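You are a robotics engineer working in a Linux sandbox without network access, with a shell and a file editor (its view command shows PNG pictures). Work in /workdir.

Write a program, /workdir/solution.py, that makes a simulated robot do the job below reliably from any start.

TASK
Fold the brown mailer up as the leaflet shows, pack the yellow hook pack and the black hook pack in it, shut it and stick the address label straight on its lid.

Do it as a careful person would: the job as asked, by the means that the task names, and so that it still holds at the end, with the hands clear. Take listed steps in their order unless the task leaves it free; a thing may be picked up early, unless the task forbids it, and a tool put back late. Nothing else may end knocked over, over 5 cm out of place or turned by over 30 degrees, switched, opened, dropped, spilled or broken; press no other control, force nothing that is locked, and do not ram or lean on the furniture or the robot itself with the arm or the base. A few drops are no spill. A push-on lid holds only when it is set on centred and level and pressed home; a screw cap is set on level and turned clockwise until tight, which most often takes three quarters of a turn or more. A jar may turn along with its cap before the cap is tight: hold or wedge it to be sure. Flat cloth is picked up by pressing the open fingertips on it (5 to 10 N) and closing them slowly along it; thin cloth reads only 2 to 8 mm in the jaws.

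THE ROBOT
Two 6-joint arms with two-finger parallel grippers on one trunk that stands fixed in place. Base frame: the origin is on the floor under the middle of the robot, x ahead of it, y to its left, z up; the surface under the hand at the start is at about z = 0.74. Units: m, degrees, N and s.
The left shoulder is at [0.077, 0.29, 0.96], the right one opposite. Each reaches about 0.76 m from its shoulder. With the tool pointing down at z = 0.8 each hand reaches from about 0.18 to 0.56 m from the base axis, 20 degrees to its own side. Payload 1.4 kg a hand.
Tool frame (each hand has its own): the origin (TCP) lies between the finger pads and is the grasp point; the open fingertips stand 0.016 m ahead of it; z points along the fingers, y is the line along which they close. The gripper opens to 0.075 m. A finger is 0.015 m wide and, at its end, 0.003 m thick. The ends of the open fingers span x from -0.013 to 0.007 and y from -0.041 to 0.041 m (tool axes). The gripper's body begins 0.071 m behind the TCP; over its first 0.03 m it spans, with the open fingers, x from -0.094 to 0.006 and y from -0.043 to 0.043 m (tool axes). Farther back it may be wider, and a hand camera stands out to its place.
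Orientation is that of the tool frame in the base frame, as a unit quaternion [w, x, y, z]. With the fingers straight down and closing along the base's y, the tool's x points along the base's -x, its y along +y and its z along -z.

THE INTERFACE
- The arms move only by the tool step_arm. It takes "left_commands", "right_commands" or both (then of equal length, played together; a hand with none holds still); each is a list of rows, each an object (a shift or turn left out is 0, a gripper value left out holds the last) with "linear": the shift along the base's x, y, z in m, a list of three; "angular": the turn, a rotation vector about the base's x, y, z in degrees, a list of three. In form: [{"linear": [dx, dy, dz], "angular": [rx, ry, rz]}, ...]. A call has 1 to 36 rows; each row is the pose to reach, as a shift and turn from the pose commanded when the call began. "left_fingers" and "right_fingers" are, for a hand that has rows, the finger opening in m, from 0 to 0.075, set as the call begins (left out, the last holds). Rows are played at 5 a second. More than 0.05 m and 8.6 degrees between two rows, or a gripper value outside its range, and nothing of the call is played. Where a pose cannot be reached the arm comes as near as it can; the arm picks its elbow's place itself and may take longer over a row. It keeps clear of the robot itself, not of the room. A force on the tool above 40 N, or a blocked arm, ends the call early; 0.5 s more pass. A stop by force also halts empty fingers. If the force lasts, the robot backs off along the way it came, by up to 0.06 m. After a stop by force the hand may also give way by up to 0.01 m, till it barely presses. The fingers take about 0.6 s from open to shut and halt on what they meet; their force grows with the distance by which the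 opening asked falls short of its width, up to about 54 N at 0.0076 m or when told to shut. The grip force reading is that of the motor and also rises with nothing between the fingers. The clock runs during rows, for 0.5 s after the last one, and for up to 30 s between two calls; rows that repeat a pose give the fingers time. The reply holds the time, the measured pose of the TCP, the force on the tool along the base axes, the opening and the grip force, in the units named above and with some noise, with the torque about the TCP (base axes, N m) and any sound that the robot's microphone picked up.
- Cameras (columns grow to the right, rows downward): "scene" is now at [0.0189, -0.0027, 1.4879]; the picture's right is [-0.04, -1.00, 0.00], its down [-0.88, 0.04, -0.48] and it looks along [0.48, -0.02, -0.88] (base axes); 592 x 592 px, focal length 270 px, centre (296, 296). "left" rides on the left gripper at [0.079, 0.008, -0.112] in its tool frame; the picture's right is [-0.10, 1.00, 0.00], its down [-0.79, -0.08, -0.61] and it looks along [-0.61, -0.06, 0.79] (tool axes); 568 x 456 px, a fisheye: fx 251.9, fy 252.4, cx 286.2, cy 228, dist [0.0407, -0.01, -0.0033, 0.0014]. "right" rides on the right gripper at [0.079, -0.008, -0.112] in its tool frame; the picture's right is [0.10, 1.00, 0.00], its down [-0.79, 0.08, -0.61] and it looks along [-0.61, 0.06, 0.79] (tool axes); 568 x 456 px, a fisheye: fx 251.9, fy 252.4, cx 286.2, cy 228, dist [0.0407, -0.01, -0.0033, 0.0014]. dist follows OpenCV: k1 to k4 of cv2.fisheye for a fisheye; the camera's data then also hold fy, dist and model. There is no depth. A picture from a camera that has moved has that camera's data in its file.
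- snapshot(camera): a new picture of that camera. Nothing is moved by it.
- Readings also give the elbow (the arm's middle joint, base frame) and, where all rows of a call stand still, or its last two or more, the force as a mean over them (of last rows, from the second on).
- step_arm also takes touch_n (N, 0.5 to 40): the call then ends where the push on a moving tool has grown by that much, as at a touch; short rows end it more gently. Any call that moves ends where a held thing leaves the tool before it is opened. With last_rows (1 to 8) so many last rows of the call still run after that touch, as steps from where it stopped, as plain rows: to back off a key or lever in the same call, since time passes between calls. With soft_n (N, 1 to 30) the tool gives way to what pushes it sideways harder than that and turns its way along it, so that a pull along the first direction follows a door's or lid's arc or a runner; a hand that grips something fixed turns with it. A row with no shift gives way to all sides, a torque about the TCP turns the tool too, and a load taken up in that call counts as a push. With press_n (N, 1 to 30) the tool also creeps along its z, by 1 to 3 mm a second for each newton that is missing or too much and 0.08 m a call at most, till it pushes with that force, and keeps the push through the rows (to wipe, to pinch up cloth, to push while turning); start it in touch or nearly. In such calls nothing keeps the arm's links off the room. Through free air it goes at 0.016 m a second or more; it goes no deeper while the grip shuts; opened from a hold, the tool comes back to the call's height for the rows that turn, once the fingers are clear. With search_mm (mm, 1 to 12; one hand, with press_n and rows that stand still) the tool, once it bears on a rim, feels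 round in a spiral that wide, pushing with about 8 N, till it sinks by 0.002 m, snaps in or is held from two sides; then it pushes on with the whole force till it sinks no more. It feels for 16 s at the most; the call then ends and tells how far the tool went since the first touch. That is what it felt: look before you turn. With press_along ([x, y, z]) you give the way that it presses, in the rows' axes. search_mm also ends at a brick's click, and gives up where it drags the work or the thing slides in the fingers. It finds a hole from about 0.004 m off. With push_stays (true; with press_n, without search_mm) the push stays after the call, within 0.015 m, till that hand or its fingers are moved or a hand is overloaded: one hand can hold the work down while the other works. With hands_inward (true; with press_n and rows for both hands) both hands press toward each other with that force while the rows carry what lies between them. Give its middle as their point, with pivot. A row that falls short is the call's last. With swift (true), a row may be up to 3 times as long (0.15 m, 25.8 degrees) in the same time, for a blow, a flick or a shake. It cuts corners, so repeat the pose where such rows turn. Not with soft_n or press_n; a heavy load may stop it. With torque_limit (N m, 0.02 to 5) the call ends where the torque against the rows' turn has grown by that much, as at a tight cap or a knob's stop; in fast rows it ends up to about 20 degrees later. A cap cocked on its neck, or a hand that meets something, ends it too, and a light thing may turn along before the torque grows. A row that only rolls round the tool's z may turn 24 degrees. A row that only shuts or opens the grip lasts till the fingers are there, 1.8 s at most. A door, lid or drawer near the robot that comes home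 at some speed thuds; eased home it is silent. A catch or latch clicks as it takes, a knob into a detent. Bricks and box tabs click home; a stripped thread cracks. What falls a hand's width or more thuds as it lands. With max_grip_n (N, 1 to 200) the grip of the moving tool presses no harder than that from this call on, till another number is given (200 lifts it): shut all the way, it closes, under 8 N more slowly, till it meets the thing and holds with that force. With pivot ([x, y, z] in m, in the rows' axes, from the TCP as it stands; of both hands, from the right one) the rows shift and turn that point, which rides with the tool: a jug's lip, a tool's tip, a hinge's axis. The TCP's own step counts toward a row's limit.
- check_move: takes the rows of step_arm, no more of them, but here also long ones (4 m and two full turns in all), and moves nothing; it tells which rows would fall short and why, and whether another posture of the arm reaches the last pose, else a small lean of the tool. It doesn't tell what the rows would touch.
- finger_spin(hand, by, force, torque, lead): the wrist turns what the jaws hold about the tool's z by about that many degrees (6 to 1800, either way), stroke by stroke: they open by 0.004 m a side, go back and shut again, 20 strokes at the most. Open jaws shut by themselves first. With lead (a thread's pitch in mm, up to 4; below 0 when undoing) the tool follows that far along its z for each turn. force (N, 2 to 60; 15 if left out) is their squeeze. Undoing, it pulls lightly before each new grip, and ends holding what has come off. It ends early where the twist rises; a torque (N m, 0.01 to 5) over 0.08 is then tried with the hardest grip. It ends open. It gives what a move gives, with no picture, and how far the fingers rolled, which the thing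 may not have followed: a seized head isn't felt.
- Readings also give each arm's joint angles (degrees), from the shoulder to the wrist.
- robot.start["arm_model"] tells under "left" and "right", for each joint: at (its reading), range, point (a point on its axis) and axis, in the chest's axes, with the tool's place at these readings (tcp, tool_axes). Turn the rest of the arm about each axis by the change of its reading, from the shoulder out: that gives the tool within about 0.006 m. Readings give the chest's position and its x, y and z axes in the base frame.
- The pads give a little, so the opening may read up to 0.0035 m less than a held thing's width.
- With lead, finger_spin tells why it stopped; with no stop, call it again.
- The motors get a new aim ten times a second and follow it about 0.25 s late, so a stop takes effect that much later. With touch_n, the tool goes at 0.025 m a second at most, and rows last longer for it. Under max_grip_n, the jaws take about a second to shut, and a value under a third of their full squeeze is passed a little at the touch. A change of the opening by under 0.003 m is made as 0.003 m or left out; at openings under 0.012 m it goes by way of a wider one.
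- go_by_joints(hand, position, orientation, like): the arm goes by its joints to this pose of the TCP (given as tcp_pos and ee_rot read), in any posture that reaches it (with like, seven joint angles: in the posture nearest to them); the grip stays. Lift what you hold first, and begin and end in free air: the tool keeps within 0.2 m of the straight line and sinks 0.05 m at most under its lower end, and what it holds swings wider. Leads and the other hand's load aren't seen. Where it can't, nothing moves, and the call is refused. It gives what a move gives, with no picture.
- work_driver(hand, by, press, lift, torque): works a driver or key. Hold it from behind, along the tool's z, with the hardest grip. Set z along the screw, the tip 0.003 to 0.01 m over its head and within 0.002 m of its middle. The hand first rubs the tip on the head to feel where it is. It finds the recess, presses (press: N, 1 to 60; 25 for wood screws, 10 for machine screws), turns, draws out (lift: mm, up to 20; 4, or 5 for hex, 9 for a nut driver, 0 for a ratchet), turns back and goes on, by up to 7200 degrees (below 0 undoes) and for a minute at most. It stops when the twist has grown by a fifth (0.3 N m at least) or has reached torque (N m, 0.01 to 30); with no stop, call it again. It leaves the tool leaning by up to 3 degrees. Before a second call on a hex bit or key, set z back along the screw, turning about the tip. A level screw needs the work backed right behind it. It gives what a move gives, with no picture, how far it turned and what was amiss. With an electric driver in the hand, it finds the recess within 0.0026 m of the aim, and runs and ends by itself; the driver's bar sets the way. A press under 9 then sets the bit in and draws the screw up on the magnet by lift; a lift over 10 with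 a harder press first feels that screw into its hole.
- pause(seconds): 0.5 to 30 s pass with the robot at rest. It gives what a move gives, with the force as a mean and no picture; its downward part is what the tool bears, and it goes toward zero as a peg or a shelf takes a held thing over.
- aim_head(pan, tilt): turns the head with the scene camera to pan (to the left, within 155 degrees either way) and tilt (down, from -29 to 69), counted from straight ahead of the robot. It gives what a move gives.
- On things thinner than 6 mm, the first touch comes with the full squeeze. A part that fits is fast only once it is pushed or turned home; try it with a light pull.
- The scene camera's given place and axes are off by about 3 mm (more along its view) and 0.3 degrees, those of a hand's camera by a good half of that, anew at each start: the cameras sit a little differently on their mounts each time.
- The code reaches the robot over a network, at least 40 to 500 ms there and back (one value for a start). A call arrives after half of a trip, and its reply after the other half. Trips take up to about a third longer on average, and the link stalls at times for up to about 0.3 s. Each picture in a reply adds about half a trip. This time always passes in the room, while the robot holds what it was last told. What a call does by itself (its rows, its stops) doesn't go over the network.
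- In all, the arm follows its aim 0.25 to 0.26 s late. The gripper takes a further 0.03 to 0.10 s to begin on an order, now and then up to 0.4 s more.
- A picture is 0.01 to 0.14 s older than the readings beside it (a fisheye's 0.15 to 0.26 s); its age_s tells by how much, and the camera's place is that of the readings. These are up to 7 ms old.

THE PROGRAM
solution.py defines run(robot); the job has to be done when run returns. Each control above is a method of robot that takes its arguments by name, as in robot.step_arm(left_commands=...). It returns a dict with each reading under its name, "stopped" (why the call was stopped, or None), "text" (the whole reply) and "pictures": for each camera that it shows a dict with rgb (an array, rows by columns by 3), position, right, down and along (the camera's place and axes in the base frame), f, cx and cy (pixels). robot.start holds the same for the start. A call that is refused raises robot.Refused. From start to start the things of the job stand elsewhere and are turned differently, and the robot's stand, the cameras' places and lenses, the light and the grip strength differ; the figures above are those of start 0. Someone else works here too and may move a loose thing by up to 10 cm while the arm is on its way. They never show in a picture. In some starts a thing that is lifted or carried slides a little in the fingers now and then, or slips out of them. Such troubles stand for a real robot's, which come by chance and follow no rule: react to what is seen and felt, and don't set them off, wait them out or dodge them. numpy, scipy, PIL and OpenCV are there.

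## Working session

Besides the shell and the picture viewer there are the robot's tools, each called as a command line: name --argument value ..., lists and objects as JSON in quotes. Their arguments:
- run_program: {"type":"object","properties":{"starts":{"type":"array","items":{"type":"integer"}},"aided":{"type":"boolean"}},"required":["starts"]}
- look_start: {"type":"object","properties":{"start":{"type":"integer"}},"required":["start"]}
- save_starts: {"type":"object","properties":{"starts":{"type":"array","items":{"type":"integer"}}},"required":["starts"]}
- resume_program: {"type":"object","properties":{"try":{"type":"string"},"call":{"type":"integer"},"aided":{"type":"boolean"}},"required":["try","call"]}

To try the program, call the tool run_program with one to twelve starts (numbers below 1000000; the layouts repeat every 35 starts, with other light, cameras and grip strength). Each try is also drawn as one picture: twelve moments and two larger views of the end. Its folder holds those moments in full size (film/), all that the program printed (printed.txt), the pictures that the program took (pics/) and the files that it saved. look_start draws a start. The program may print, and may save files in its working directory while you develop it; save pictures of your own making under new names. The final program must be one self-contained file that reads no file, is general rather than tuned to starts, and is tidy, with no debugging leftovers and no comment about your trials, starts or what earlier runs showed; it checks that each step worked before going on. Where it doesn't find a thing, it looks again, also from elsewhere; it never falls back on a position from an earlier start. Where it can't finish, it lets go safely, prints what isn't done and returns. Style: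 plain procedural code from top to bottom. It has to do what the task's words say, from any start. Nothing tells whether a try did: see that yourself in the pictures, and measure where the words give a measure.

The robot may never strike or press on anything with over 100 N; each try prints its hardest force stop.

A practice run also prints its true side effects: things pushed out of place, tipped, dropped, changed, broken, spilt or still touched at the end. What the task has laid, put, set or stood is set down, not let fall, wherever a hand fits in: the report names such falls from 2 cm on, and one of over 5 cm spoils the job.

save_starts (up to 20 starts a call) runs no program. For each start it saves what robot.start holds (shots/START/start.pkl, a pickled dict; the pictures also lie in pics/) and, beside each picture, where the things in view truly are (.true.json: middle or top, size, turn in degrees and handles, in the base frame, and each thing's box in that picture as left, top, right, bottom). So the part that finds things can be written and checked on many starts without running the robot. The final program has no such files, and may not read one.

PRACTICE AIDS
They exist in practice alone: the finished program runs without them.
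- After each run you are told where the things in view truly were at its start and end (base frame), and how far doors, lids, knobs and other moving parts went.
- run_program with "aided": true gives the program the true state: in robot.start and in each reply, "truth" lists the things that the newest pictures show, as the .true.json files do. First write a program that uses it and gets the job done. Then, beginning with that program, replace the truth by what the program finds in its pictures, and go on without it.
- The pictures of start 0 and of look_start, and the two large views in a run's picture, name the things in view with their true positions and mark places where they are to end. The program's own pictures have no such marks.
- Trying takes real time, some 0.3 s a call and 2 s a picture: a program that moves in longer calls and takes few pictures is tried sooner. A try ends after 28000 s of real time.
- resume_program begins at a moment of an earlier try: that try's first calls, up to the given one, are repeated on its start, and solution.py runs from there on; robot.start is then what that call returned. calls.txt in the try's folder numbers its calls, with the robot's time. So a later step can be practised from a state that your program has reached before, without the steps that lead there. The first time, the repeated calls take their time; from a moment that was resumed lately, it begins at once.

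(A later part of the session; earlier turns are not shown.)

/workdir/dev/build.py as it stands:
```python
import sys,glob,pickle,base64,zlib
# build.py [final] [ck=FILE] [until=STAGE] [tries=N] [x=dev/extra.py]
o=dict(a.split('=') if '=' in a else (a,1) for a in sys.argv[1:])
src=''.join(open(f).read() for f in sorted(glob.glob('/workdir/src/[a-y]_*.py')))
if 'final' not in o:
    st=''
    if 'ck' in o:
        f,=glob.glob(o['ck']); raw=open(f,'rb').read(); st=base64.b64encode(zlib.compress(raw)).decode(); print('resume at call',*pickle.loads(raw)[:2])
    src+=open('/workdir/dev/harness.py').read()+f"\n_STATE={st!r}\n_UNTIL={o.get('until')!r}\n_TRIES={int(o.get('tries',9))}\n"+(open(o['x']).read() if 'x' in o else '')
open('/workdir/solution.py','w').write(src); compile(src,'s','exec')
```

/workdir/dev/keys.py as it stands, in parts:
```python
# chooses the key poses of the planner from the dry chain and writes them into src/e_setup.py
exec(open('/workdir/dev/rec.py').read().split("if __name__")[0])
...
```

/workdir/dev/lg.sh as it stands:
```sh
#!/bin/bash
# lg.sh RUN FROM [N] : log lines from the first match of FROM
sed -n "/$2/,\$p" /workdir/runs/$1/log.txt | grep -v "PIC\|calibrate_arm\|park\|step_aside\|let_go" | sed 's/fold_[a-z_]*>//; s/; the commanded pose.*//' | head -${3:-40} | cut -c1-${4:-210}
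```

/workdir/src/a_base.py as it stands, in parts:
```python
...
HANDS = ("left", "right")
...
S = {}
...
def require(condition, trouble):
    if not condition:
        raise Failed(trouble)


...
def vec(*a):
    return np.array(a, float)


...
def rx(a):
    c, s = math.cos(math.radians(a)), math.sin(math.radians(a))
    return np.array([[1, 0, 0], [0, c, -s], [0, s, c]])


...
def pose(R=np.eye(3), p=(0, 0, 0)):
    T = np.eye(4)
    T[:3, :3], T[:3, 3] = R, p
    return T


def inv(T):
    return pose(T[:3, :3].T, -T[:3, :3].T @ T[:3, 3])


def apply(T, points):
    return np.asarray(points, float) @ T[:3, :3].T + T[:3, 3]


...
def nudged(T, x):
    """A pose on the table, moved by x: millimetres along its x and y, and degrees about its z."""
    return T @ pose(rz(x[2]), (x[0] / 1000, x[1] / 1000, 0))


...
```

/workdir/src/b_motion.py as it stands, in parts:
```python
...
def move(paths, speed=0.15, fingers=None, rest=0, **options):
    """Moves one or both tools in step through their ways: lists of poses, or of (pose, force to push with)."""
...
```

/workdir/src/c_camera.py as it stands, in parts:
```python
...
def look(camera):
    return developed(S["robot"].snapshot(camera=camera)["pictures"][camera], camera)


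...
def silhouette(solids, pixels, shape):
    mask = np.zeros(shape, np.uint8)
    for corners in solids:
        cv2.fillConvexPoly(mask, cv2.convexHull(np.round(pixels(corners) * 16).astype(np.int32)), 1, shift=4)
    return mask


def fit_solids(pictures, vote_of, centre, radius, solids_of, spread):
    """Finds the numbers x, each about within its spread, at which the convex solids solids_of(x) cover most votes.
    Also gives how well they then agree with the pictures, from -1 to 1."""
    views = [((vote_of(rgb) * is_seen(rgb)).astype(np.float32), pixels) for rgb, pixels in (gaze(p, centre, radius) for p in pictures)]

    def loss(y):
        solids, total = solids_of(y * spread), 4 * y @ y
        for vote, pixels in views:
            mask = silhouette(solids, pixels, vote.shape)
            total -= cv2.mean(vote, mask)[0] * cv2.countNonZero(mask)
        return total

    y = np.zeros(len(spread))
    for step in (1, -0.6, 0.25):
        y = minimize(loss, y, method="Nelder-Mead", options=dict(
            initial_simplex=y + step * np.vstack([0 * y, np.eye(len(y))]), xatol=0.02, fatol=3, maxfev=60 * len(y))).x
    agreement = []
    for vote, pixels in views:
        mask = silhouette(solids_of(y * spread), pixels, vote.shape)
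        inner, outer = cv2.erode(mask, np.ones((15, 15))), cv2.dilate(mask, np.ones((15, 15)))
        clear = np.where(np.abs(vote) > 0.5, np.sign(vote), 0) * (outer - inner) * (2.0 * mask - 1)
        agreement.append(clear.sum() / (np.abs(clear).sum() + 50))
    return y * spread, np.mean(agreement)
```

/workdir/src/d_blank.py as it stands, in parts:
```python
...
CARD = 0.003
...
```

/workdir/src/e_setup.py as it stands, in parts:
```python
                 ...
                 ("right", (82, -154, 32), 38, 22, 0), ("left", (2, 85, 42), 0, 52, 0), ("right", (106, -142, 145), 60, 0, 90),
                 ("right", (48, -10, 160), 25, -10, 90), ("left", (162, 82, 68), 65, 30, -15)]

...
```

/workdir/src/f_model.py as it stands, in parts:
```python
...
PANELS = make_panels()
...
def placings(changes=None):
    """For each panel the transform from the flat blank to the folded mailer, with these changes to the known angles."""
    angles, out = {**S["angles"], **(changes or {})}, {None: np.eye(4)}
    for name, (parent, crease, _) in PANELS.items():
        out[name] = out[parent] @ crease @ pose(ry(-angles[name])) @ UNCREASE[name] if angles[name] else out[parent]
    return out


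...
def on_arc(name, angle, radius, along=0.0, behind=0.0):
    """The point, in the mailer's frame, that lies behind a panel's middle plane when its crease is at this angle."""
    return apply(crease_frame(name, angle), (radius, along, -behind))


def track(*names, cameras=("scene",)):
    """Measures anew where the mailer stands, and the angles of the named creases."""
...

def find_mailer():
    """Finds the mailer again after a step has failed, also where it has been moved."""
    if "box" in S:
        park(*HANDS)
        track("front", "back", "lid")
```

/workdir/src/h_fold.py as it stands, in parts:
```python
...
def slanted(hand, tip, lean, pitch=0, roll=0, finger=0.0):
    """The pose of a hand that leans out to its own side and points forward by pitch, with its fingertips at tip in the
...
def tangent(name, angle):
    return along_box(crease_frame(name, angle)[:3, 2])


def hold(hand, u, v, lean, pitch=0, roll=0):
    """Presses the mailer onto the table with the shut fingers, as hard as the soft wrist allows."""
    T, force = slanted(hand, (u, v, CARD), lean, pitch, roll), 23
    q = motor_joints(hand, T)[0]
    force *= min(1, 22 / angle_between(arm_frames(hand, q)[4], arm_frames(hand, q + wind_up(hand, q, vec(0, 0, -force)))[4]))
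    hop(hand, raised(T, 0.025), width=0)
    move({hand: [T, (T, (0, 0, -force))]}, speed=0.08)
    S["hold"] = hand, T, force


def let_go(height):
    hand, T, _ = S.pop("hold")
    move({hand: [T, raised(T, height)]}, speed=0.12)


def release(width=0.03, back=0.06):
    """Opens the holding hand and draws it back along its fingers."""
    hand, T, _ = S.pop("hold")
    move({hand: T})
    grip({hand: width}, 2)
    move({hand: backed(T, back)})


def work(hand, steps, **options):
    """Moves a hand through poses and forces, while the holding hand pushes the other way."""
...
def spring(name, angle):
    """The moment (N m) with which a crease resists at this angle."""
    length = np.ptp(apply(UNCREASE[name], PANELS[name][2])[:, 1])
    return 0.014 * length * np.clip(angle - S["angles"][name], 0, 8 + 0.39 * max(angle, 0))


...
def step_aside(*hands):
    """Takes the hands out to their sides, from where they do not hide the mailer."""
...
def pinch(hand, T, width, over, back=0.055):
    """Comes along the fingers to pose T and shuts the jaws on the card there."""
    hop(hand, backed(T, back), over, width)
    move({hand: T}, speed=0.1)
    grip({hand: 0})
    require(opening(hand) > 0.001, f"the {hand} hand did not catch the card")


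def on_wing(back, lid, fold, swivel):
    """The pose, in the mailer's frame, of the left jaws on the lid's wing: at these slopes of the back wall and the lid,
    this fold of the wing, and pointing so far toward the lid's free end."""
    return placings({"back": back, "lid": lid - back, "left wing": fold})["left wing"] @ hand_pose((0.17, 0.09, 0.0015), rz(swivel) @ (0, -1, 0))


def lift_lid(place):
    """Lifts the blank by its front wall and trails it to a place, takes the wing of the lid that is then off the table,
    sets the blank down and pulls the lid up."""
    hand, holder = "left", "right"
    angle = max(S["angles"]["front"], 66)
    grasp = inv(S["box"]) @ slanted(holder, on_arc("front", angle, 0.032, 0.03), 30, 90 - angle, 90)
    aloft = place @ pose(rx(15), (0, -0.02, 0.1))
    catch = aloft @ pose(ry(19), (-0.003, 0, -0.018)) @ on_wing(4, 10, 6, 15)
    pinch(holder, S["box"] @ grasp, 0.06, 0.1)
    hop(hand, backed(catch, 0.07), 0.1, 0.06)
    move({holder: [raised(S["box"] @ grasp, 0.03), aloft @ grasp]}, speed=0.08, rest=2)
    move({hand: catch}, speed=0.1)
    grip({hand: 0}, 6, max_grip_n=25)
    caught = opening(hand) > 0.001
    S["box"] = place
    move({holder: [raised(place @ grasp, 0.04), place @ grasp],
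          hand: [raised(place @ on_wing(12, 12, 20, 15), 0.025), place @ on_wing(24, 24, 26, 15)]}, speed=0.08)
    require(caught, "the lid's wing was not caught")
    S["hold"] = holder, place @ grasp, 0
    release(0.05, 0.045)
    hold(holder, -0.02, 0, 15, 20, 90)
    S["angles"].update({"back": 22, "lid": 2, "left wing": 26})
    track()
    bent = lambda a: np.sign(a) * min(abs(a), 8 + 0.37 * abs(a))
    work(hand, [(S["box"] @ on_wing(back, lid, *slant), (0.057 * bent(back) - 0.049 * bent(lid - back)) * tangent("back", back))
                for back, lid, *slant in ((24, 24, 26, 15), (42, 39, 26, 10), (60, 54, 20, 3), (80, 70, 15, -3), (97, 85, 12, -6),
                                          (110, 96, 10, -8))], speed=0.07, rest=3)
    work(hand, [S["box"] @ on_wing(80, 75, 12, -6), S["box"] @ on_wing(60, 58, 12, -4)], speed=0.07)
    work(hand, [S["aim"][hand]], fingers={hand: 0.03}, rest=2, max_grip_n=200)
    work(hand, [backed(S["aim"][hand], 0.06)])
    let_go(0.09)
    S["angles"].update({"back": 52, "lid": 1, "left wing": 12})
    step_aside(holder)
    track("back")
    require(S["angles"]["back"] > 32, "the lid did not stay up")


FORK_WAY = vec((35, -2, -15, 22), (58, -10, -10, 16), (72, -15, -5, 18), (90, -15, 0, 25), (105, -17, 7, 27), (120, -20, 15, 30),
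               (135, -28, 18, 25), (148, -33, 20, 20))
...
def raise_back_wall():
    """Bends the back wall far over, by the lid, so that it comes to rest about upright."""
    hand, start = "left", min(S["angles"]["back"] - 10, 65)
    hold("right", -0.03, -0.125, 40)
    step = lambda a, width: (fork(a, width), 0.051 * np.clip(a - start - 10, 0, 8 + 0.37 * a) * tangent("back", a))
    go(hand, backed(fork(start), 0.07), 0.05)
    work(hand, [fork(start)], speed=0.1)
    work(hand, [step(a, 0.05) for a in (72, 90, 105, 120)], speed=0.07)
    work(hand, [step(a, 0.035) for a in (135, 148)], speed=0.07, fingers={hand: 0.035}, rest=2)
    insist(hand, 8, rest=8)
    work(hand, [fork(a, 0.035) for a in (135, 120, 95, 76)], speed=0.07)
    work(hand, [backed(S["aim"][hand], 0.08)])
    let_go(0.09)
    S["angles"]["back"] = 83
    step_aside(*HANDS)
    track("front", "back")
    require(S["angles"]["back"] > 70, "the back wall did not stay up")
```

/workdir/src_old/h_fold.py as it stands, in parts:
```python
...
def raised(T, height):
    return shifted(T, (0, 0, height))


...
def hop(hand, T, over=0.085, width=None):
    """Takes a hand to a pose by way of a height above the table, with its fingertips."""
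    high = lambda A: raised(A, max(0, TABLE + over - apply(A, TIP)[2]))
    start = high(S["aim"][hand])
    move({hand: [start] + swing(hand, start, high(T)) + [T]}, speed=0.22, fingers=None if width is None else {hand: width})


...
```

```bash
cd /workdir && cat src/j_packs.py src/k_lid.py src/l_label.py src/m_job.py dev/harness.py
```

```text
# ---------------------------------------------------------------- packing

PACK_GRASP = hand_pose((0.003, 0, 0.0065), ry(-41) @ (0, 0, -1), ry(-41) @ (-1, 0, 0))
PLACES = {"yellow": -0.032, "black": 0.032}


def seek(what, find, hand):
    """Looks for a thing with the scene camera and a hand's camera, from one lookout after the other."""
    for x, y in ((None, None), (0.29, 0.32), (0.42, 0.26), (0.25, 0.2)):
        park(*HANDS) if x is None else go(hand, pose(DOWN, (x, SIDE[hand] * y, 1)))
        for camera in ("scene", hand):
            found = find(without_arms(look(camera), S["reply"]) if camera == "scene" else look(camera))
            if found is not None:
                return found
    raise Failed(f"the {what} was not found")


def pack_grasp(hand, pack):
    """Of the two ways to take a pack by its long sides, the one that is easier to reach."""
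    return max((pack @ pose(rz(a)) @ PACK_GRASP for a in (0, 180)), key=lambda T: min(ease(hand, T), ease(hand, raised(T, 0.09))))


def put_in_pack(colour):
    """Takes a pack by its long sides and sets it down in the mailer."""
    hand, v = "left", PLACES[colour]
    pack = seek(colour + " pack", lambda picture: find_pack(colour, picture), hand)
    track("lid")
    take = pack_grasp(hand, pack)
    go(hand, raised(take, 0.09), 0.075)
    seen, agreement = fit_pack(look(hand), pack)
    require(agreement > 0.6 and distance(seen, pack) < 0.02, f"the {colour} pack is no longer where it was")
    take = seen @ inv(pack) @ take
    move({hand: [raised(take, 0.04), take]}, speed=0.08)
    grip({hand: 0}, 7, max_grip_n=10)
    require(0.042 < opening(hand) < 0.053, f"the {colour} pack was not caught")
    S["carried"] = take
    put = S["box"] @ pose(rx(9 * np.sign(v)), (0.002, v, CARD + 0.0035)) @ PACK_GRASP
    hop(hand, raised(put, 0.085), 0.1)
    settle(hand)
    require(opening(hand) > 0.04, f"the {colour} pack slipped out of the fingers")
    move({hand: [put, (put, (0, 0, -1.5))]}, speed=0.08, rest=1)
    move({hand: put}, fingers={hand: 0.055}, rest=3, max_grip_n=200)
    del S["carried"]
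    move({hand: raised(put, 0.09)}, speed=0.12)


# ---------------------------------------------------------------- the lid

def on_flap(hand, angle, lid, lean):
    """The pose of jaws that hold the tuck flap from above, at these angles of flap and lid."""
    point = apply(placings({"lid": lid, "flap": angle})["flap"], (0.2475, 0.02 * SIDE[hand], CARD / 2))
    return slanted(hand, point, lean, angle + lid + S["angles"]["back"] - 90, 90)


def fold_wing(hand):
    """Pushes a wing of the standing lid round with the front finger and shuts the jaws on wing and lid, while the
    other hand holds the lid by its flap. So sharp a fold springs back to about square."""
    holder, name, along, width = other(hand), hand + " wing", -SIDE[hand] * 0.18, 0.054
    lid = S["angles"]["lid"]
    S["lean"] = easiest(holder, lambda lean: [backed(on_flap(holder, 0, lid, lean), 0.05)], (35, 42, 49, 56, 63))
    held = on_flap(holder, 0, lid, S["lean"])
    pinch(holder, held, 0.06, 0.22, back=0.05)
    S["hold"] = holder, held, 2.5
    track()
    front = lambda a: slanted(hand, on_arc(name, a, 0.036, along, np.interp(a, (60, 100), (0.0045, 0.0015))), 60, 0, 90, -width / 2)
    hop(hand, backed(front(-25), 0.04), 0.13, width)
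    work(hand, [front(-25)] + [(front(a), spring(name, a) / 0.036 * tangent(name, a)) for a in range(0, 136, 15)], speed=0.07)
    shut = slanted(hand, on_arc(name, 180, 0.032, along, 0.0015), 60, 0, 90)
    work(hand, [shut], fingers={hand: 0}, rest=10)
    thickness = opening(hand)
    work(hand, [shut], fingers={hand: width}, rest=2)
    work(hand, [front(a) for a in (135, 115, 95, 80)] + [backed(front(80), 0.05)], speed=0.1)
    S["angles"][name] = 96
    step_aside(hand)
    require(0.004 < thickness < 0.012, f"the {hand} wing was not folded")


def fold_flap():
    """Bends the tuck flap forward with the hand that holds it, leaning the lid back to get further."""
    hand, _, force = S["hold"]
    lid = S["angles"]["lid"]
    way = [(on_flap(hand, flap, lid - 0.2 * flap, S["lean"]), (0, 0, -force)) for flap in (0, 20, 40, 60, 75, 90)]
    move({hand: way}, speed=0.08, rest=6)
    move({hand: [way[-2], way[-3], (on_flap(hand, 52, lid - 4, S["lean"]), (0, 0, -force))]}, speed=0.08)
    S["hold"] = hand, S["aim"][hand], 0
    release(0.04)
    S["angles"].update(flap=50, lid=lid - 4)


def shut_lid():
    """Pushes the flap in with the front finger and leads the lid down till the flap is behind the front wall;
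    then presses the lid home with the rear finger."""
    hand = max(HANDS, key=lambda h: ease(h, slanted(h, (0.02, 0, 0.17), 25, -10, 90)))
    s = SIDE[hand]

    def on_tuck(lid, flap, pitch, lean=25):
        point = apply(placings({"lid": lid, "flap": flap})["flap"], (0.2635, 0.01 * s, -0.001))
        return slanted(hand, point, lean, pitch, 90, -0.021)

    on_lid = lambda lid, pitch: slanted(hand, on_arc("lid", lid, 0.076, 0.01 * s, 0.0025), 25, pitch, 90, 0.021)
    hop(hand, on_tuck(0, 15, 0, 35), 0.25, 0.042)
    move({hand: [on_tuck(*way) for way in ((0, 40, 0, 35), (0, 60, 0, 35), (0, 80, 0, 30), (0, 95, -5), (0, 110, -10), (15, 112, -5),
                                           (30, 112, 5), (45, 112, 20), (55, 112, 30), (62, 112, 37), (68, 110, 42))]}, speed=0.05)
    move({hand: [on_lid(72, 30), on_lid(78, 12), on_lid(84, 0), on_lid(89, -8)]}, speed=0.05)
    move({hand: [(on_lid(90, -8), (0, 0, -6))]}, rest=3)
    gap = tool(hand)[2, 3] - on_lid(90, -8)[2, 3]
    move({hand: [on_lid(90, -8), raised(on_lid(90, -8), 0.08)]}, speed=0.08)
    S["angles"].update(lid=90, flap=90)
    step_aside(hand)
    track("lid")
    require(gap < 0.012 and S["angles"]["lid"] > 70, "the lid did not shut")


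# ---------------------------------------------------------------- the label

LABEL_PLACE = pose(p=(0, -0.02, 0.063))


def on_label(hand, label, tilt, yaw, depth=0.013):
    """The pose of jaws that hold the label's free end by its faces, pointing down by tilt."""
    R = ry(tilt) @ rz(yaw)
    return label @ hand_pose((depth - 0.0425, 0, 0), R @ (1, 0, 0), R @ (0, SIDE[hand], 0))


def laid(hand, slope, yaw):
    """The pose of the jaws when the label's far end lies in its place and the label rises from there at this slope."""
    free, a = 0.072, np.radians(slope)
    return on_label(hand, S["box"] @ shifted(LABEL_PLACE, (free * (1 - np.cos(a)), 0, free * np.sin(a))), 25 + 0.6 * max(0, 24 - slope), yaw)


def stick_label():
    """Peels the label off its feeder, lays it on the lid far end first, and dabs it down with the other hand."""
    hand, helper = "right", "left"
    label = seek("label", find_label, hand)
    track()
    tilt, yaw = max(((t, y) for t in (25, 35, 45) for y in range(-30, 31, 5)), key=lambda way: min(
        10, ease(hand, on_label(hand, label, *way)), ease(hand, raised(backed(on_label(hand, label, *way), 0.04), 0.06)),
        ease(hand, laid(hand, 8, way[1])), ease(hand, laid(hand, 31, way[1]))) - 0.05 * (way[0] + abs(way[1])))
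    go(hand, raised(backed(on_label(hand, label, tilt, yaw), 0.03), 0.06), 0.024)
    seen, agreement = fit_label(look(hand), label, 2)
    require(agreement > 0.6 and distance(seen, label) < 0.02, "the label is no longer where it was")
    take = on_label(hand, seen, tilt, yaw)
    move({hand: [backed(take, 0.035), take]}, speed=0.06)
    settle(hand)
    grip({hand: 0})
    move({hand: [shifted(take, seen[:3, :3] @ d) for d in ((-0.005, 0, 0.01), (-0.01, 0, 0.025), (-0.02, 0, 0.05), (-0.03, 0, 0.085))]}, speed=0.04)
    over = raised(laid(hand, 31, yaw), 0.015)
    hop(hand, over, 0.16)
    settle(hand)
    usual = shifted(S["box"] @ LABEL_PLACE, along_box((0.0425, 0, 0.015))) @ pose(ry(31)) @ pose(p=(-0.0425, 0, 0))
    moved = lambda x: nudged(S["box"], x) @ inv(S["box"])
    x, agreement = fit_solids([look("scene")], white_vote, usual[:3, 3], 0.09, lambda x: [apply(moved(x) @ usual, LABEL)], vec(4, 4, 3))
    require(agreement > 0.5, "the label is not in the fingers")
    lay = lambda slope: inv(moved(x)) @ laid(hand, slope, yaw)
    move({hand: raised(lay(31), 0.012)}, speed=0.03)
    settle(hand)
    move({hand: [lay(slope) for slope in (31, 24, 16, 8)]}, speed=0.03)
    dab = lambda u: slanted(helper, (u, LABEL_PLACE[1, 3], 0.065), 22, 0, 90)
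    press = lambda u: move({helper: [raised(dab(u), 0.008), dab(u), (dab(u), (0, 0, -5))]}, speed=0.06, rest=2)
    lift = lambda u: move({helper: [dab(u), raised(dab(u), 0.008)]}, speed=0.06)
    hop(helper, raised(dab(0.032), 0.015), 0.13, 0)
    press(0.032)
    lift(0.032)
    press(0.016)
    opened = raised(lay(8), 0.003)
    move({hand: opened}, fingers={hand: 0.012}, rest=2)
    move({hand: shifted(opened, along_box((-0.025, 0, 0.008)))}, speed=0.03)
    move({hand: shifted(opened, along_box((-0.025, SIDE[hand] * 0.14, 0.06)))})
    lift(0.016)
    for u in (0, -0.012, -0.024, -0.036):
        press(u)
        lift(u)
    step_aside(*HANDS)


# ---------------------------------------------------------------- the job

def keep_trying(step, *args):
    """Does a step; where it fails, clears the hands, finds the mailer again and starts the step anew."""
    for tries_left in (3, 2, 1, 0):
        try:
            return step(*args)
        except (Failed, S["robot"].Refused) as trouble:
            if not tries_left:
                raise Failed(str(trouble))
            print(f"Trying again: {trouble}.")
            clear_hands()
            find_mailer()


def clear_hands():
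    """Sets down a pack that is carried, lets go of the mailer and takes both hands up."""
    S.pop("hold", None)
    for hand in HANDS:
        for _ in range(3):
            try:
                if hand == "left" and "carried" in S and opening(hand) > 0.04:
                    hop(hand, raised(S["carried"], 0.004), 0.1)
                S.pop("carried", None)
                move({hand: S["aim"][hand]})
                grip({hand: min(0.075, opening(hand) + 0.02)}, max_grip_n=200)
                clear = backed(S["aim"][hand], 0.05)
                if clear[2, 3] < TABLE + 0.3 and joints_for(hand, clear)[1] > 0:
                    move({hand: clear})
                move({hand: at_least(S["aim"][hand], 0.1)})
                park(hand)
                break
            except (Failed, S["robot"].Refused) as trouble:
                print(f"While clearing the {hand} hand: {trouble}.")


def fold_front_wall():
    if S["angles"]["front"] < 10:
        make_ready()
        lift_front_wall(S["ear hand"])
    if S["angles"]["front"] < 42:
        raise_front_wall(S["ear hand"])


def fold_back_wall():
    fold_front_wall()
    if S["angles"]["back"] < 32:
        lift_lid(choose_place(FOLDING_POSES, FEET)[0])
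    raise_back_wall()


def fold_left_wing():
    fold_wing("left")
    release(0.04)


def fold_right_wing_and_flap():
    fold_wing("right")
    fold_flap()


def run(robot):
    steps = [("survey the table", survey), ("fold the front wall", fold_front_wall), ("fold the back wall", fold_back_wall),
             ("fold the left side", fold_side, "left"), ("fold the right side", fold_side, "right"),
             ("pack the yellow hook pack", put_in_pack, "yellow"), ("pack the black hook pack", put_in_pack, "black"),
             ("fold the left wing", fold_left_wing), ("fold the right wing and the flap", fold_right_wing_and_flap),
             ("shut the lid", shut_lid), ("stick the label on", stick_label)]
    begin(robot)
    try:
        while steps:
            keep_trying(*steps[0][1:])
            steps.pop(0)
    except Failed as trouble:
        print(f"Giving up: {trouble}. Not done: {', '.join(step[0] for step in steps)}.")
        clear_hands()


import pickle as _pk, base64 as _b64, zlib as _zl, traceback as _tb, time as _time
np.set_printoptions(precision=1, suppress=True, linewidth=200)
_LOG = open('log.txt', 'w')
def log(*a): print(*a, file=_LOG, flush=True)
SHORT = {'front wall': 'F', 'back wall': 'B', 'lid': 'Lid', 'tuck flap': 'T', 'left front ear': 'lfe', 'right front ear': 'rfe', 'left back ear': 'lbe', 'right back ear': 'rbe',
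         'left outer wall': 'lo', 'left wall top': 'lt', 'left inner wall': 'li', 'right outer wall': 'ro', 'right wall top': 'rt', 'right inner wall': 'ri', 'left lid wing': 'lw', 'right lid wing': 'rw'}
LONG={'F':'front','B':'back','Lid':'lid','T':'flap',**{a[0]+k:f'{a} {n}' for a in HANDS for k,n in dict(fe='front ear',be='back ear',o='outer',t='top',i='inner',w='wing').items()}}
def truth():
    d = {'packs': []}
    for t in S['robot'].last or []:
        if t['name'] == 'brown mailer': d['box'] = t
        elif t['name'][13:] in SHORT: d[SHORT[t['name'][13:]]] = t['now']
        elif t['name'] == 'address label': d['label'] = t
        elif t['name'] == 'hook pack': d['packs'].append(t)
    return d
def true_box():
    b = truth().get('box'); return b and on_table(b['centre'][0], b['centre'][1], b['yaw'] + 90)
def angles_text():
    d = truth(); return ' '.join(f"{k}={d[k]:.0f}" for k in SHORT.values() if k in d and abs(d[k]) > 0.6)
def box_text():
    B = true_box()
    if B is None or 'box' not in S: return ''
    E = inv(S['box']) @ B
    return 'box%+.0f,%+.0f,%+.0f' % (E[0, 3] * 1000, E[1, 3] * 1000, yaw_of(E)) + (' t%s' % truth()['box']['tilt'] if truth()['box']['tilt'] else '')
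def stack():
    skip = ('g', 'play', 'move', 'work', 'run', 'keep_trying', '<module>', 'stack', 'wrapped', '_run', '<listcomp>', '<lambda>', 'look')
    fr = [f for f in _tb.extract_stack() if f.filename == stack.__code__.co_filename and f.name not in skip]
    return '>'.join(f.name for f in fr[-2:])
class _Count:
    def __init__(s, r, n): s._r = r; s.n = n; s.start = r.start; s.Refused = r.Refused; s.last = r.start.get('truth'); s.t = 0; s.was = {}
    def __getattr__(s, k):
        f = getattr(s._r, k)
        def g(*a, **kw):
            out = f(*a, **kw); s.n += 1
            s.last = out.get('truth'); s.t = out.get('time', s.t)
            line = f'{s.n} {stack()}'
            if k == 'snapshot':
                line += ' PIC ' + kw['camera']; _pk.dump(_state(), open(f'st_{s.n:03d}.pkl', 'wb'))
            elif k == 'step_arm' and 'box' in S:
                old = S['reply']; S['reply'] = out
                for h in HANDS:
                    if h + '_commands' in kw:
                        tip, aim = apply(inv(S['box']) @ tool(h), TIP) * 1000, apply(inv(S['box']) @ S['aim'][h], TIP) * 1000
                        F = S['box'][:3, :3].T @ out[h + '_ft_force']
                        line += ' %s(%.0f,%.0f,%.0f)' % (h[0].upper(), *aim) + 'd(%.0f,%.0f,%.0f)' % tuple(tip - aim) + 'F(%.0f,%.0f,%.0f)' % tuple(F) + 'w%.1f' % (out[h + '_gripper_width'] * 1000)
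                S['reply'] = old
                d = truth(); ch = [f"{k}={d[k]:.0f}" for k in SHORT.values() if k in d and abs(d[k] - s.was.get(k, 0)) > 2]
                s.was.update({c.split('=')[0]: float(c.split('=')[1]) for c in ch})
                line += ' | ' + ' '.join(ch) + ' ' + box_text()
            extra = [l for l in out.get('text', '').split('\n') if any(w in l for w in ('stopped', 'reach', 'leant', 'sound', 'click', 'heard', 'clear', 'left the', 'thud', 'slid'))]
            if extra and k != 'check_move': line += ' !! ' + ' | '.join(extra)[:200]
            log(line)
            return out
        return g
def _state():
    d = {k: v for k, v in S.items() if k != 'robot'}
    d['reply'] = {k: v for k, v in d['reply'].items() if k != 'pictures'}
    d['_truth'] = S['robot'].last
    return d
def checkpoint(name):
    _pk.dump((S['robot'].n, name, _state()), open(f"ck_{S['robot'].n:03d}_{name}.pkl", 'wb'))
_begin, _keep, _track = begin, keep_trying, track
_SKIP = []
def begin(robot):
    if _STATE:
        n, name, d = _pk.loads(_zl.decompress(_b64.b64decode(_STATE))); S.update(d); S['robot'] = _Count(robot, n); _SKIP.append(name); S['robot'].last = d['_truth']
    else: _begin(_Count(robot, 0))
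class _Stop(BaseException): pass
def keep_trying(step, *args):
    name = '_'.join((step.__name__,) + args)
    if _SKIP and name != _SKIP[0]: return
    _SKIP.clear()
    if name == _UNTIL: checkpoint(name); raise _Stop
    checkpoint(name); log('=====', name, 't=%.0f' % S['robot'].t, angles_text())
    def wrapped(*a):
        try: return step(*a)
        except Exception as e:
            log('FAILED', repr(e), angles_text()); print(f"[{S['robot'].n}] {name}", angles_text()); wrapped.n += 1
            if wrapped.n >= _TRIES or not isinstance(e, (Failed, S['robot'].Refused)): print(repr(e) if isinstance(e, Failed) else _tb.format_exc()[-700:]); look('scene'); raise _Stop
            raise
    wrapped.n = 0
    return _keep(wrapped, *args)
def track(*names, **kw):
    out = _track(*names, **kw); d = truth()
    log('   track %.2f' % out, box_text(), *['%s %.0f/%.0f' % (n, S['angles'][n], d.get([k for k in LONG if LONG[k] == n][0], -999)) for n in names], 'at', S['box'][:2, 3] * 1000, '%.0f' % yaw_of(S['box']))
    return out
_run = run
def run(robot):
    try: _run(robot)
    except _Stop: pass
    log('===== end t=%.0f cpu=%.0f' % (S['robot'].t, _time.process_time()), angles_text()); print('calls', S['robot'].n, 't=%.0f' % S['robot'].t, angles_text())
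```

```bash
cd /workdir && for s in 0 16 21; do echo "--- $s"; dev/lg.sh 067_start$s "===== fold_back" 24 230; done
```

```text
--- 0
===== fold_back_wall t=178 F=51 rfe=25
78 pinch>hop R(-89,-58,74)d(-0,-2,-1)F(0,-0,2)w60.0 |  box+0,-5,-1
79 lift_lid>pinch R(-70,-30,31)d(-1,-2,-3)F(-2,-3,3)w60.0 |  box+0,-5,-1
80 pinch>grip R(-70,-30,31)d(5,3,1)F(-1,-1,2)w2.3 | F=63 box+7,-1,-1
81 lift_lid>hop L(148,129,94)d(-1,1,0)F(-1,0,0)w60.0 |  box+7,-0,-1
82 lift_lid R(-72,-66,122)d(-2,1,-1)F(2,2,-1)w2.3 | F=49 box-7,-28,-2 t21
83 lift_lid L(163,66,68)d(2,9,4)F(0,4,0)w60.0 | F=51 box-8,-43,-4 t19
84 lift_lid>grip L(163,66,68)d(4,7,4)F(2,2,2)w0.0 |  box-8,-45,-5 t19
85 lift_lid L(158,89,53)d(-1,-1,-2)F(4,0,-3)w0.0 R(-70,-30,31)d(0,1,1)F(-0,-1,4)w2.3 | F=65 box+2,-3,-1
FAILED Failed("the lid's wing was not caught") F=65 rfe=25 lbe=1 lo=1 lt=1 lw=1
===== end t=201 cpu=8 F=65 rfe=25 lbe=1 lo=1 lt=1 lw=1
--- 16
===== fold_back_wall t=185 rfe=25
87 pinch>hop R(-89,-58,74)d(0,-1,-1)F(2,0,3)w60.0 |  box-4,+4,+0
88 lift_lid>pinch R(-70,-30,31)d(-0,-1,-1)F(-2,-3,1)w60.0 |  box-4,+4,+0
89 pinch>grip R(-70,-30,31)d(1,1,1)F(-1,-3,2)w2.4 | F=64 box-2,+6,+0 t1
90 lift_lid>hop L(162,144,94)d(3,0,-0)F(3,1,1)w60.0 |  box-2,+6,+0 t1
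91 lift_lid R(-74,-31,122)d(-1,-2,-3)F(1,2,-0)w2.4 | F=50 box-10,+7,-6 t21
92 lift_lid L(172,80,68)d(4,4,4)F(0,5,3)w60.0 | lo=2 lt=4 box-13,-12,-8 t19
93 lift_lid>grip L(172,80,68)d(3,4,0)F(0,2,1)w2.2 | F=53 B=2 Lid=3 lw=4 box-14,-13,-8 t18
94 lift_lid L(158,89,53)d(8,8,1)F(0,3,2)w2.2 R(-70,-30,31)d(0,-9,1)F(-2,-3,3)w2.4 | F=65 B=8 Lid=12 lt=0 lw=29 box-2,-10,-2
95 lift_lid>release R(-70,-30,31)d(0,-9,0)F(-1,-3,5)w2.4 |  box-2,-10,-3
96 release>grip R(-70,-30,31)d(-3,-10,-5)F(-0,-2,2)w49.9 | F=51 box-7,-15,-4 t1
97 lift_lid>release R(-85,-53,66)d(0,-0,1)F(2,4,-2)w49.9 |  box-7,-15,-4 t1
98 hold>hop R(-20,-0,28)d(-0,-0,1)F(-0,2,2)w0.0 |  box-8,-15,-4 t1
99 lift_lid>hold R(-20,-0,3)d(1,6,8)F(-0,3,24)w0.0 | B=12 Lid=10 box-8,-15,-4
   track 0.86 box-5,+3,-0 at [346.8  72.7] -3
101 lift_lid L(28,90,111)d(124,-1,-48)F(-1,-0,1)w0.0 R(-18,17,3)d(7,14,16)F(1,1,2)w0.0 | B=-0 Lid=0 lw=18 box-4,+3,-0 !! stopped in row 5 (left hand): the held thing left the tool
102 lift_lid L(28,90,111)d(-16,-4,-6)F(0,0,-2)w0.0 R(-18,17,3)d(0,7,5)F(-3,1,26)w0.0 |  box-4,+3,-0
103 lift_lid L(113,90,100)d(0,-1,1)F(-0,0,0)w0.0 R(-18,17,3)d(1,7,5)F(-1,1,26)w0.0 |  box-4,+3,-0
104 lift_lid L(113,90,100)d(0,-1,-1)F(1,1,0)w30.0 R(-18,17,3)d(1,7,5)F(-1,2,26)w0.0 |  box-4,+3,-0
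105 lift_lid L(104,148,110)d(0,1,0)F(-6,-6,2)w30.0 R(-18,17,3)d(1,7,5)F(-1,2,27)w0.0 |  box-4,+3,-0
   track 0.79 box-5,+2,+0 back 68/-0 at [346.9  72.5] -3
109 hold>hop R(-30,-125,28)d(-8,-7,-9)F(1,0,1)w0.0 |  box-5,+2,+0
110 raise_back_wall>hold R(-30,-125,3)d(-7,-0,6)F(-1,-0,24)w0.0 |  box-5,+4,+0 !! right hand out of reach, approached as far as the arm can: row 7 (row 7: the arm would meet the robot's body; short by 0.007 m and 2.0 degrees)
111 raise_back_wall>hold R(-30,-125,3)d(-7,-0,6)F(-0,0,23)w0.0 |  box-5,+4,+0 !! right hand out of reach, approached as far as the arm can: row 1 (row 1: the arm would meet the robot's body; short by 0.018 m and 4.0 degrees)
--- 21
===== fold_back_wall t=171 lfe=25
78 pinch>hop R(-89,-57,74)d(-0,0,-2)F(1,-1,3)w60.5 |  box+2,-2,-1
79 lift_lid>pinch R(-70,-30,31)d(-0,-1,-1)F(-1,-2,1)w60.5 |  box+2,-2,-1
80 pinch>grip R(-70,-30,31)d(7,5,5)F(-0,-1,1)w2.5 | F=63 box+14,+2,-1 t1
81 lift_lid>hop L(120,140,94)d(0,-1,-1)F(0,0,1)w60.0 |  box+13,+2,-1 t1
82 lift_lid R(-96,-60,122)d(-1,-1,-0)F(3,1,-0)w2.5 | F=50 box-26,-22,-1 t21
83 lift_lid L(136,78,68)d(3,3,4)F(0,2,0)w60.0 | F=53 lo=2 box-30,-37,-3 t19
84 lift_lid>grip L(136,78,68)d(3,3,3)F(-2,3,2)w2.1 | Lid=3 lw=5 box-31,-38,-3 t18
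85 lift_lid L(158,89,53)d(12,9,2)F(6,2,0)w2.1 R(-70,-30,31)d(1,-3,2)F(-5,-5,9)w2.5 | F=67 B=8 Lid=11 lw=29 box+8,-10,-3 t2
86 lift_lid>release R(-70,-30,31)d(1,-3,2)F(-3,-5,10)w2.5 |  box+8,-10,-3 t2
87 release>grip R(-70,-30,31)d(-3,-3,-3)F(0,-0,2)w50.4 | F=50 box-2,-15,-5 t3
88 lift_lid>release R(-85,-52,66)d(-1,1,1)F(2,3,-1)w50.4 |  box-2,-16,-5 t3
89 hold>hop R(-20,-0,28)d(-1,1,-0)F(-0,-0,3)w0.0 |  box-3,-16,-5 t3
90 lift_lid>hold R(-20,-0,3)d(1,3,4)F(-1,-1,25)w0.0 | B=14 Lid=8 box-2,-16,-5
   track 0.95 box+2,-2,-0 at [344.1 -55.6] -6
92 lift_lid L(28,90,111)d(122,5,-33)F(1,-0,-0)w0.0 R(-17,12,3)d(10,12,14)F(0,1,4)w0.0 | B=0 Lid=-0 lw=24 box+3,-2,-0 !! stopped in row 6 (right hand): the force on the tool passed its limit at 40 N (the readings are from after the
FAILED Failed('a move was cut short: stopped in row 6 (right hand): the force on the tool passed its limit at 40 N (the readings are from after the stop)
===== end t=202 cpu=9 F=50 lfe=25 lt=1 lw=24
```

```bash
cd /workdir && python3 - <<'EOF'
import re
p='src/h_fold.py'; s=open(p).read()
a=s.index('def on_wing('); b=s.index('FORK_WAY =')
s=s[:a]+'''def lift_lid(place):
    """Lifts the blank by its front wall and trails it to a place, puts the left fingers under the wing of the lid that
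    is then off the table, sets the blank down and pushes the lid up."""
    hand, holder = "left", "right"
    angle = max(S["angles"]["front"], 66)
    grasp = inv(S["box"]) @ slanted(holder, on_arc("front", angle, 0.032, 0.03), 30, 90 - angle, 90)
    pinch(holder, S["box"] @ grasp, 0.06, 0.1)
    lifted, S["box"] = raised(S["box"] @ grasp, 0.03), place
    under = lambda back, lid, v=0.085: slanted(
        hand, apply(placings({"back": back, "lid": lid - back})["lid"], (0.18, v, -0.005)), 62, 0.3 * lid)
    move({holder: [lifted, place @ pose(rx(15), (0, -0.02, 0.1)) @ grasp]}, speed=0.1)
    hop(hand, under(10, 10, 0.16), 0.1, 0)
    move({hand: under(10, 10, 0.06)}, speed=0.12)
    move({holder: [raised(place @ grasp, 0.04), place @ grasp], hand: [under(10, 10), under(14, 14)]}, speed=0.08)
    S["hold"] = holder, place @ grasp, 0
    release(0.05, 0.045)
    hold(holder, -0.02, 0, 15, 20, 90, force=15)
    S["angles"].update({"back": 12, "lid": 0})
    track()
    bent = lambda a: np.sign(a) * min(abs(a), 8 + 0.37 * abs(a))
    work(hand, [(under(back, lid), (0.057 * bent(back) - 0.049 * bent(lid - back)) / 2 * tangent("back", back))
                for back, lid in ((14, 14), (28, 28), (42, 42), (60, 60), (80, 80), (95, 98), (105, 110))], speed=0.08, rest=3)
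    work(hand, [under(80, 80), under(60, 60), under(42, 42), under(42, 42, 0.15)], speed=0.1)
    let_go(0.09)
    S["angles"].update({"back": 52, "lid": 1})
    step_aside(*HANDS)
    track("back", also={"back": 0})
    require(S["angles"]["back"] > 32, "the lid did not stay up")


'''+s[b:]
s=s.replace('''def hold(hand, u, v, lean, pitch=0, roll=0):
    """Presses the mailer onto the table with the shut fingers, as hard as the soft wrist allows."""
    T, force = slanted(hand, (u, v, CARD), lean, pitch, roll), 23
''','''def hold(hand, u, v, lean, pitch=0, roll=0, force=23, width=0):
    """Presses the mailer onto the table with the fingertips, with this force or as hard as the soft wrist allows."""
    T = slanted(hand, (u, v, CARD), lean, pitch, roll)
''').replace("hop(hand, raised(T, 0.025), width=0)\n    move({hand: [T, (T, (0, 0, -force))]}","hop(hand, raised(T, 0.025), width=width)\n    move({hand: [T, (T, (0, 0, -force))]}")
s=s.replace('hold("right", -0.03, -0.125, 40)','hold("right", 0, -0.165, 33, 0, 90, force=14, width=0.07)')
open(p,'w').write(s)

p='src/c_camera.py'; s=open(p).read()
s=s.replace('''def fit_solids(pictures, vote_of, centre, radius, solids_of, spread):
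    """Finds the numbers x, each about within its spread, at which the convex solids solids_of(x) cover most votes.
    Also gives how well they then agree with the pictures, from -1 to 1."""''','''def fit_solids(pictures, vote_of, centre, radius, solids_of, spread, starts=(0,)):
    """Finds the numbers x, each about within its spread of one of the starts, at which the convex solids solids_of(x)
    cover most votes. Also gives how well they then agree with the pictures, from -1 to 1."""''')
s=s.replace('''    def loss(y):
        solids, total = solids_of(y * spread), 4 * y @ y
''','''    def loss(y, start):
        solids, total = solids_of(start + y * spread), 4 * y @ y
''')
s=s.replace('''    y = np.zeros(len(spread))
    for step in (1, -0.6, 0.25):
        y = minimize(loss, y, method="Nelder-Mead", options=dict(
            initial_simplex=y + step * np.vstack([0 * y, np.eye(len(y))]), xatol=0.02, fatol=3, maxfev=60 * len(y))).x
    agreement = []
    for vote, pixels in views:
        mask = silhouette(solids_of(y * spread), pixels, vote.shape)
''','''    def fit(start):
        y = np.zeros(len(spread))
        for step in (1, -0.6, 0.25):
            y = minimize(loss, y, (start,), "Nelder-Mead", options=dict(
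                initial_simplex=y + step * np.vstack([0 * y, np.eye(len(y))]), xatol=0.02, fatol=3, maxfev=60 * len(y))).x
        return loss(y, start), start + y * spread

    x, agreement = min(map(fit, starts), key=lambda found: found[0])[1], []
    for vote, pixels in views:
        mask = silhouette(solids_of(x), pixels, vote.shape)
''').replace("return y * spread, np.mean(agreement)","return x, np.mean(agreement)")
open(p,'w').write(s)

p='src/f_model.py'; s=open(p).read()
a=s.index('def track('); b=s.index('def find_mailer')
s=s[:a]+'''def track(*names, also=None):
    """Measures anew where the mailer stands, and the angles of the named creases, which may also be these others."""
    picture = look("scene")

    def solids_of(x):
        box, placed = nudged(S["box"], x), placings({n: S["angles"][n] + a for n, a in zip(names, x[3:])})
        return [apply(box @ placed[n], corners) for n, (_, _, corners) in PANELS.items()]

    for _ in range(3):
        starts = [0] + [np.r_[0, 0, 0, [also[n] - S["angles"][n] if n in also else 0 for n in names]]] * 1 if also else [0]
        points = np.vstack([solid for start in starts for solid in solids_of(np.zeros(3 + len(names)) + start)])
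        centre = (points.min(0) + points.max(0)) / 2
        radius = np.linalg.norm(points - centre, axis=1).max() + 0.05
        x, agreement = fit_solids([picture], card_vote, centre, radius, solids_of, vec(10, 10, 4, *[12] * len(names)), starts)
        S["box"] = nudged(S["box"], x)
        S["angles"].update({n: S["angles"][n] + a for n, a in zip(names, x[3:])})
        if np.hypot(x[0], x[1]) < 25 and agreement > 0.7:
            break
    return agreement


'''+s[b:]
open(p,'w').write(s)
p='src/e_setup.py'; s=open(p).read()
s=s.replace('("left", (162, 82, 68), 65, 30, -15)]','("left", (178, 60, 18), 62, 3, 0)]')
open(p,'w').write(s)
EOF
ls runs/067_start0/ck_* runs/067_start16/ck_*; python3 dev/build.py ck='runs/067_start0/ck_*_fold_back_wall.pkl' tries=1
```

```text
runs/067_start0/ck_000_survey.pkl
runs/067_start0/ck_005_fold_front_wall.pkl
runs/067_start0/ck_077_fold_back_wall.pkl
runs/067_start16/ck_000_survey.pkl
runs/067_start16/ck_005_fold_front_wall.pkl
runs/067_start16/ck_086_fold_back_wall.pkl
resume at call 77 fold_back_wall
```

```bash
cd /workdir && python3 - <<'EOF'
p='src/h_fold.py'; s=open(p).read()
a=s.index('    under = lambda back, lid, v=0.085'); b=s.index('    let_go(0.09)\n    S["angles"].update({"back": 52')
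s=s[:a]+'''    under = lambda angle, radius, v=0.08: slanted(hand, on_arc("back", angle, radius, v, 0.0065), 62, 0.3 * angle)
    move({holder: [lifted, place @ pose(rx(15), (0, -0.02, 0.1)) @ grasp]}, speed=0.1)
    hop(hand, under(10, 0.124, 0.16), 0.1, 0)
    move({hand: under(10, 0.124, 0.06)}, speed=0.12)
    move({holder: [raised(place @ grasp, 0.04), place @ grasp], hand: [under(10, 0.124), under(14, 0.124)]}, speed=0.08)
    S["hold"] = holder, place @ grasp, 0
    release(0.05, 0.045)
    hold(holder, -0.02, 0, 15, 20, 90, force=15)
    S["angles"]["back"] = 15
    track()
    S["angles"]["back"] = 0
    work(hand, [(under(angle, radius), spring("back", angle) / radius * tangent("back", angle)) for angle, radius in (
        (14, 0.124), (28, 0.11), (42, 0.092), (60, 0.084), (80, 0.084), (104, 0.084))], speed=0.08, rest=3)
    work(hand, [under(80, 0.084), under(60, 0.084), under(42, 0.084), under(42, 0.084, 0.15)], speed=0.1)
'''+s[b:]
open(p,'w').write(s)
EOF
python3 dev/build.py ck='runs/067_start0/ck_*_fold_back_wall.pkl' tries=1
```

```text
resume at call 77 fold_back_wall
```

resume_program --try "067_start0" --call 77 --aided true

```text
start 0: the program ran to its end; ended at 254 s after 33 calls; force stops 0; side effects: none; picture: runs/068_start0/film.png
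truly, at the start (base frame, m): brown mailer middle [0.391, 0.018, 0.741], turned -100.0 degrees; hook pack middle [0.32, 0.259, 0.749], turned -74.0 degrees; brown mailer inside top [0.395, 0.017, 0.743], turned -100.0 degrees; hook pack middle [0.467, 0.33, 0.749], turned 12.0 degrees; address label middle [0.5, -0.372, 0.815], turned -109.0 degrees; brown mailer right front ear middle [0.287, -0.075, 0.741], turned to -0.0 degrees (shut 90.0, open 0.0); brown mailer right outer wall middle [0.37, -0.099, 0.741], turned to -0.0 degrees (shut 90.0, open 0.0); brown mailer right wall top middle [0.364, -0.133, 0.741], turned to 0.0 degrees (shut 90.0, open 0.0); brown mailer right inner wall middle [0.358, -0.165, 0.741], turned to 0.0 degrees (shut 90.0, open 0.0); brown mailer front wall middle [0.306, 0.033, 0.741], turned to 0.0 degrees (shut 90.0, open 0.0); brown mailer right back ear middle [0.456, -0.106, 0.741], turned to 0.0 degrees (shut 90.0, open 0.0); brown mailer left front ear middle [0.327, 0.141, 0.741], turned to -0.0 degrees (shut 90.0, open 0.0); brown mailer back wall middle [0.477, 0.002, 0.741], turned to -0.0 degrees (shut 90.0, open 0.0); brown mailer left outer wall middle [0.413, 0.135, 0.741], turned to -0.0 degrees (shut 90.0, open 0.0); brown mailer left wall top middle [0.419, 0.168, 0.741], turned to 0.0 degrees (shut 90.0, open 0.0); brown mailer left inner wall middle [0.425, 0.201, 0.741], turned to 0.0 degrees (shut 90.0, open 0.0)
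truly, at the end (base frame, m): brown mailer middle [0.36, -0.015, 0.742], turned -85.0 degrees; hook pack middle [0.32, 0.259, 0.749], turned -74.0 degrees; brown mailer inside top [0.364, -0.015, 0.743], turned -85.0 degrees; hook pack middle [0.467, 0.33, 0.749], turned 12.0 degrees; address label middle [0.5, -0.372, 0.815], turned -109.0 degrees; brown mailer left lid wing middle [0.442, 0.09, 0.853], turned to 21.6 degrees (shut 90.0, open 0.0); brown mailer right inner wall middle [0.376, -0.201, 0.742], turned to 0.4 degrees (shut 90.0, open 0.0); brown mailer left inner wall middle [0.344, 0.17, 0.742], turned to -0.1 degrees (shut 90.0, open 0.0); brown mailer right wall top middle [0.373, -0.168, 0.742], turned to -0.1 degrees (shut 90.0, open 0.0); brown mailer left wall top middle [0.347, 0.137, 0.742], turned to 0.0 degrees (shut 90.0, open 0.0); brown mailer left back ear middle [0.418, 0.1, 0.769], turned to -1.0 degrees (shut 90.0, open 0.0); brown mailer right lid wing middle [0.466, -0.106, 0.851], turned to 2.3 degrees (shut 90.0, open 0.0); brown mailer right front ear middle [0.303, -0.128, 0.771], turned to 25.1 degrees (shut 90.0, open 0.0); brown mailer right outer wall middle [0.37, -0.134, 0.742], turned to -0.2 degrees (shut 90.0, open 0.0); brown mailer right back ear middle [0.437, -0.119, 0.769], turned to -1.0 degrees (shut 90.0, open 0.0); brown mailer left outer wall middle [0.35, 0.103, 0.742], turned to 0.2 degrees (shut 90.0, open 0.0)
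truly, parts that move: brown mailer right front ear turns from 90 (shut) to 0 (open) degrees: -0 at the start, -0 to 48.8 on the way, 25.1 at the end; brown mailer right outer wall turns from 90 (shut) to 0 (open) degrees: -0 at the start, -0.3 to 1.2 on the way, -0.2 at the end; brown mailer right wall top turns from 90 (shut) to 0 (open) degrees: 0 at the start, -0.4 to 0.7 on the way, -0.1 at the end; brown mailer right inner wall turns from 90 (shut) to 0 (open) degrees: 0 at the start, 0 to 0.7 on the way, 0.4 at the end; brown mailer front wall turns from 90 (shut) to 0 (open) degrees: 0 at the start, 0 to 95.4 on the way, 50.7 at the end; brown mailer right back ear turns from 90 (shut) to 0 (open) degrees: 0 at the start, -1 to 0 on the way, -1 at the end; brown mailer left front ear turns from 90 (shut) to 0 (open) degrees: -0 at the start, -0 to -0 on the way, 0 at the end; brown mailer back wall turns from 90 (shut) to 0 (open) degrees: -0 at the start, -0 to 100.8 on the way, 67.9 at the end
[109] fold_back_wall rfe=25 lbe=-1 rbe=-1 lw=22 rw=2
Failed('the back wall did not stay up')
calls 110 t=254 rfe=25 lbe=-1 rbe=-1 lw=22 rw=2
```

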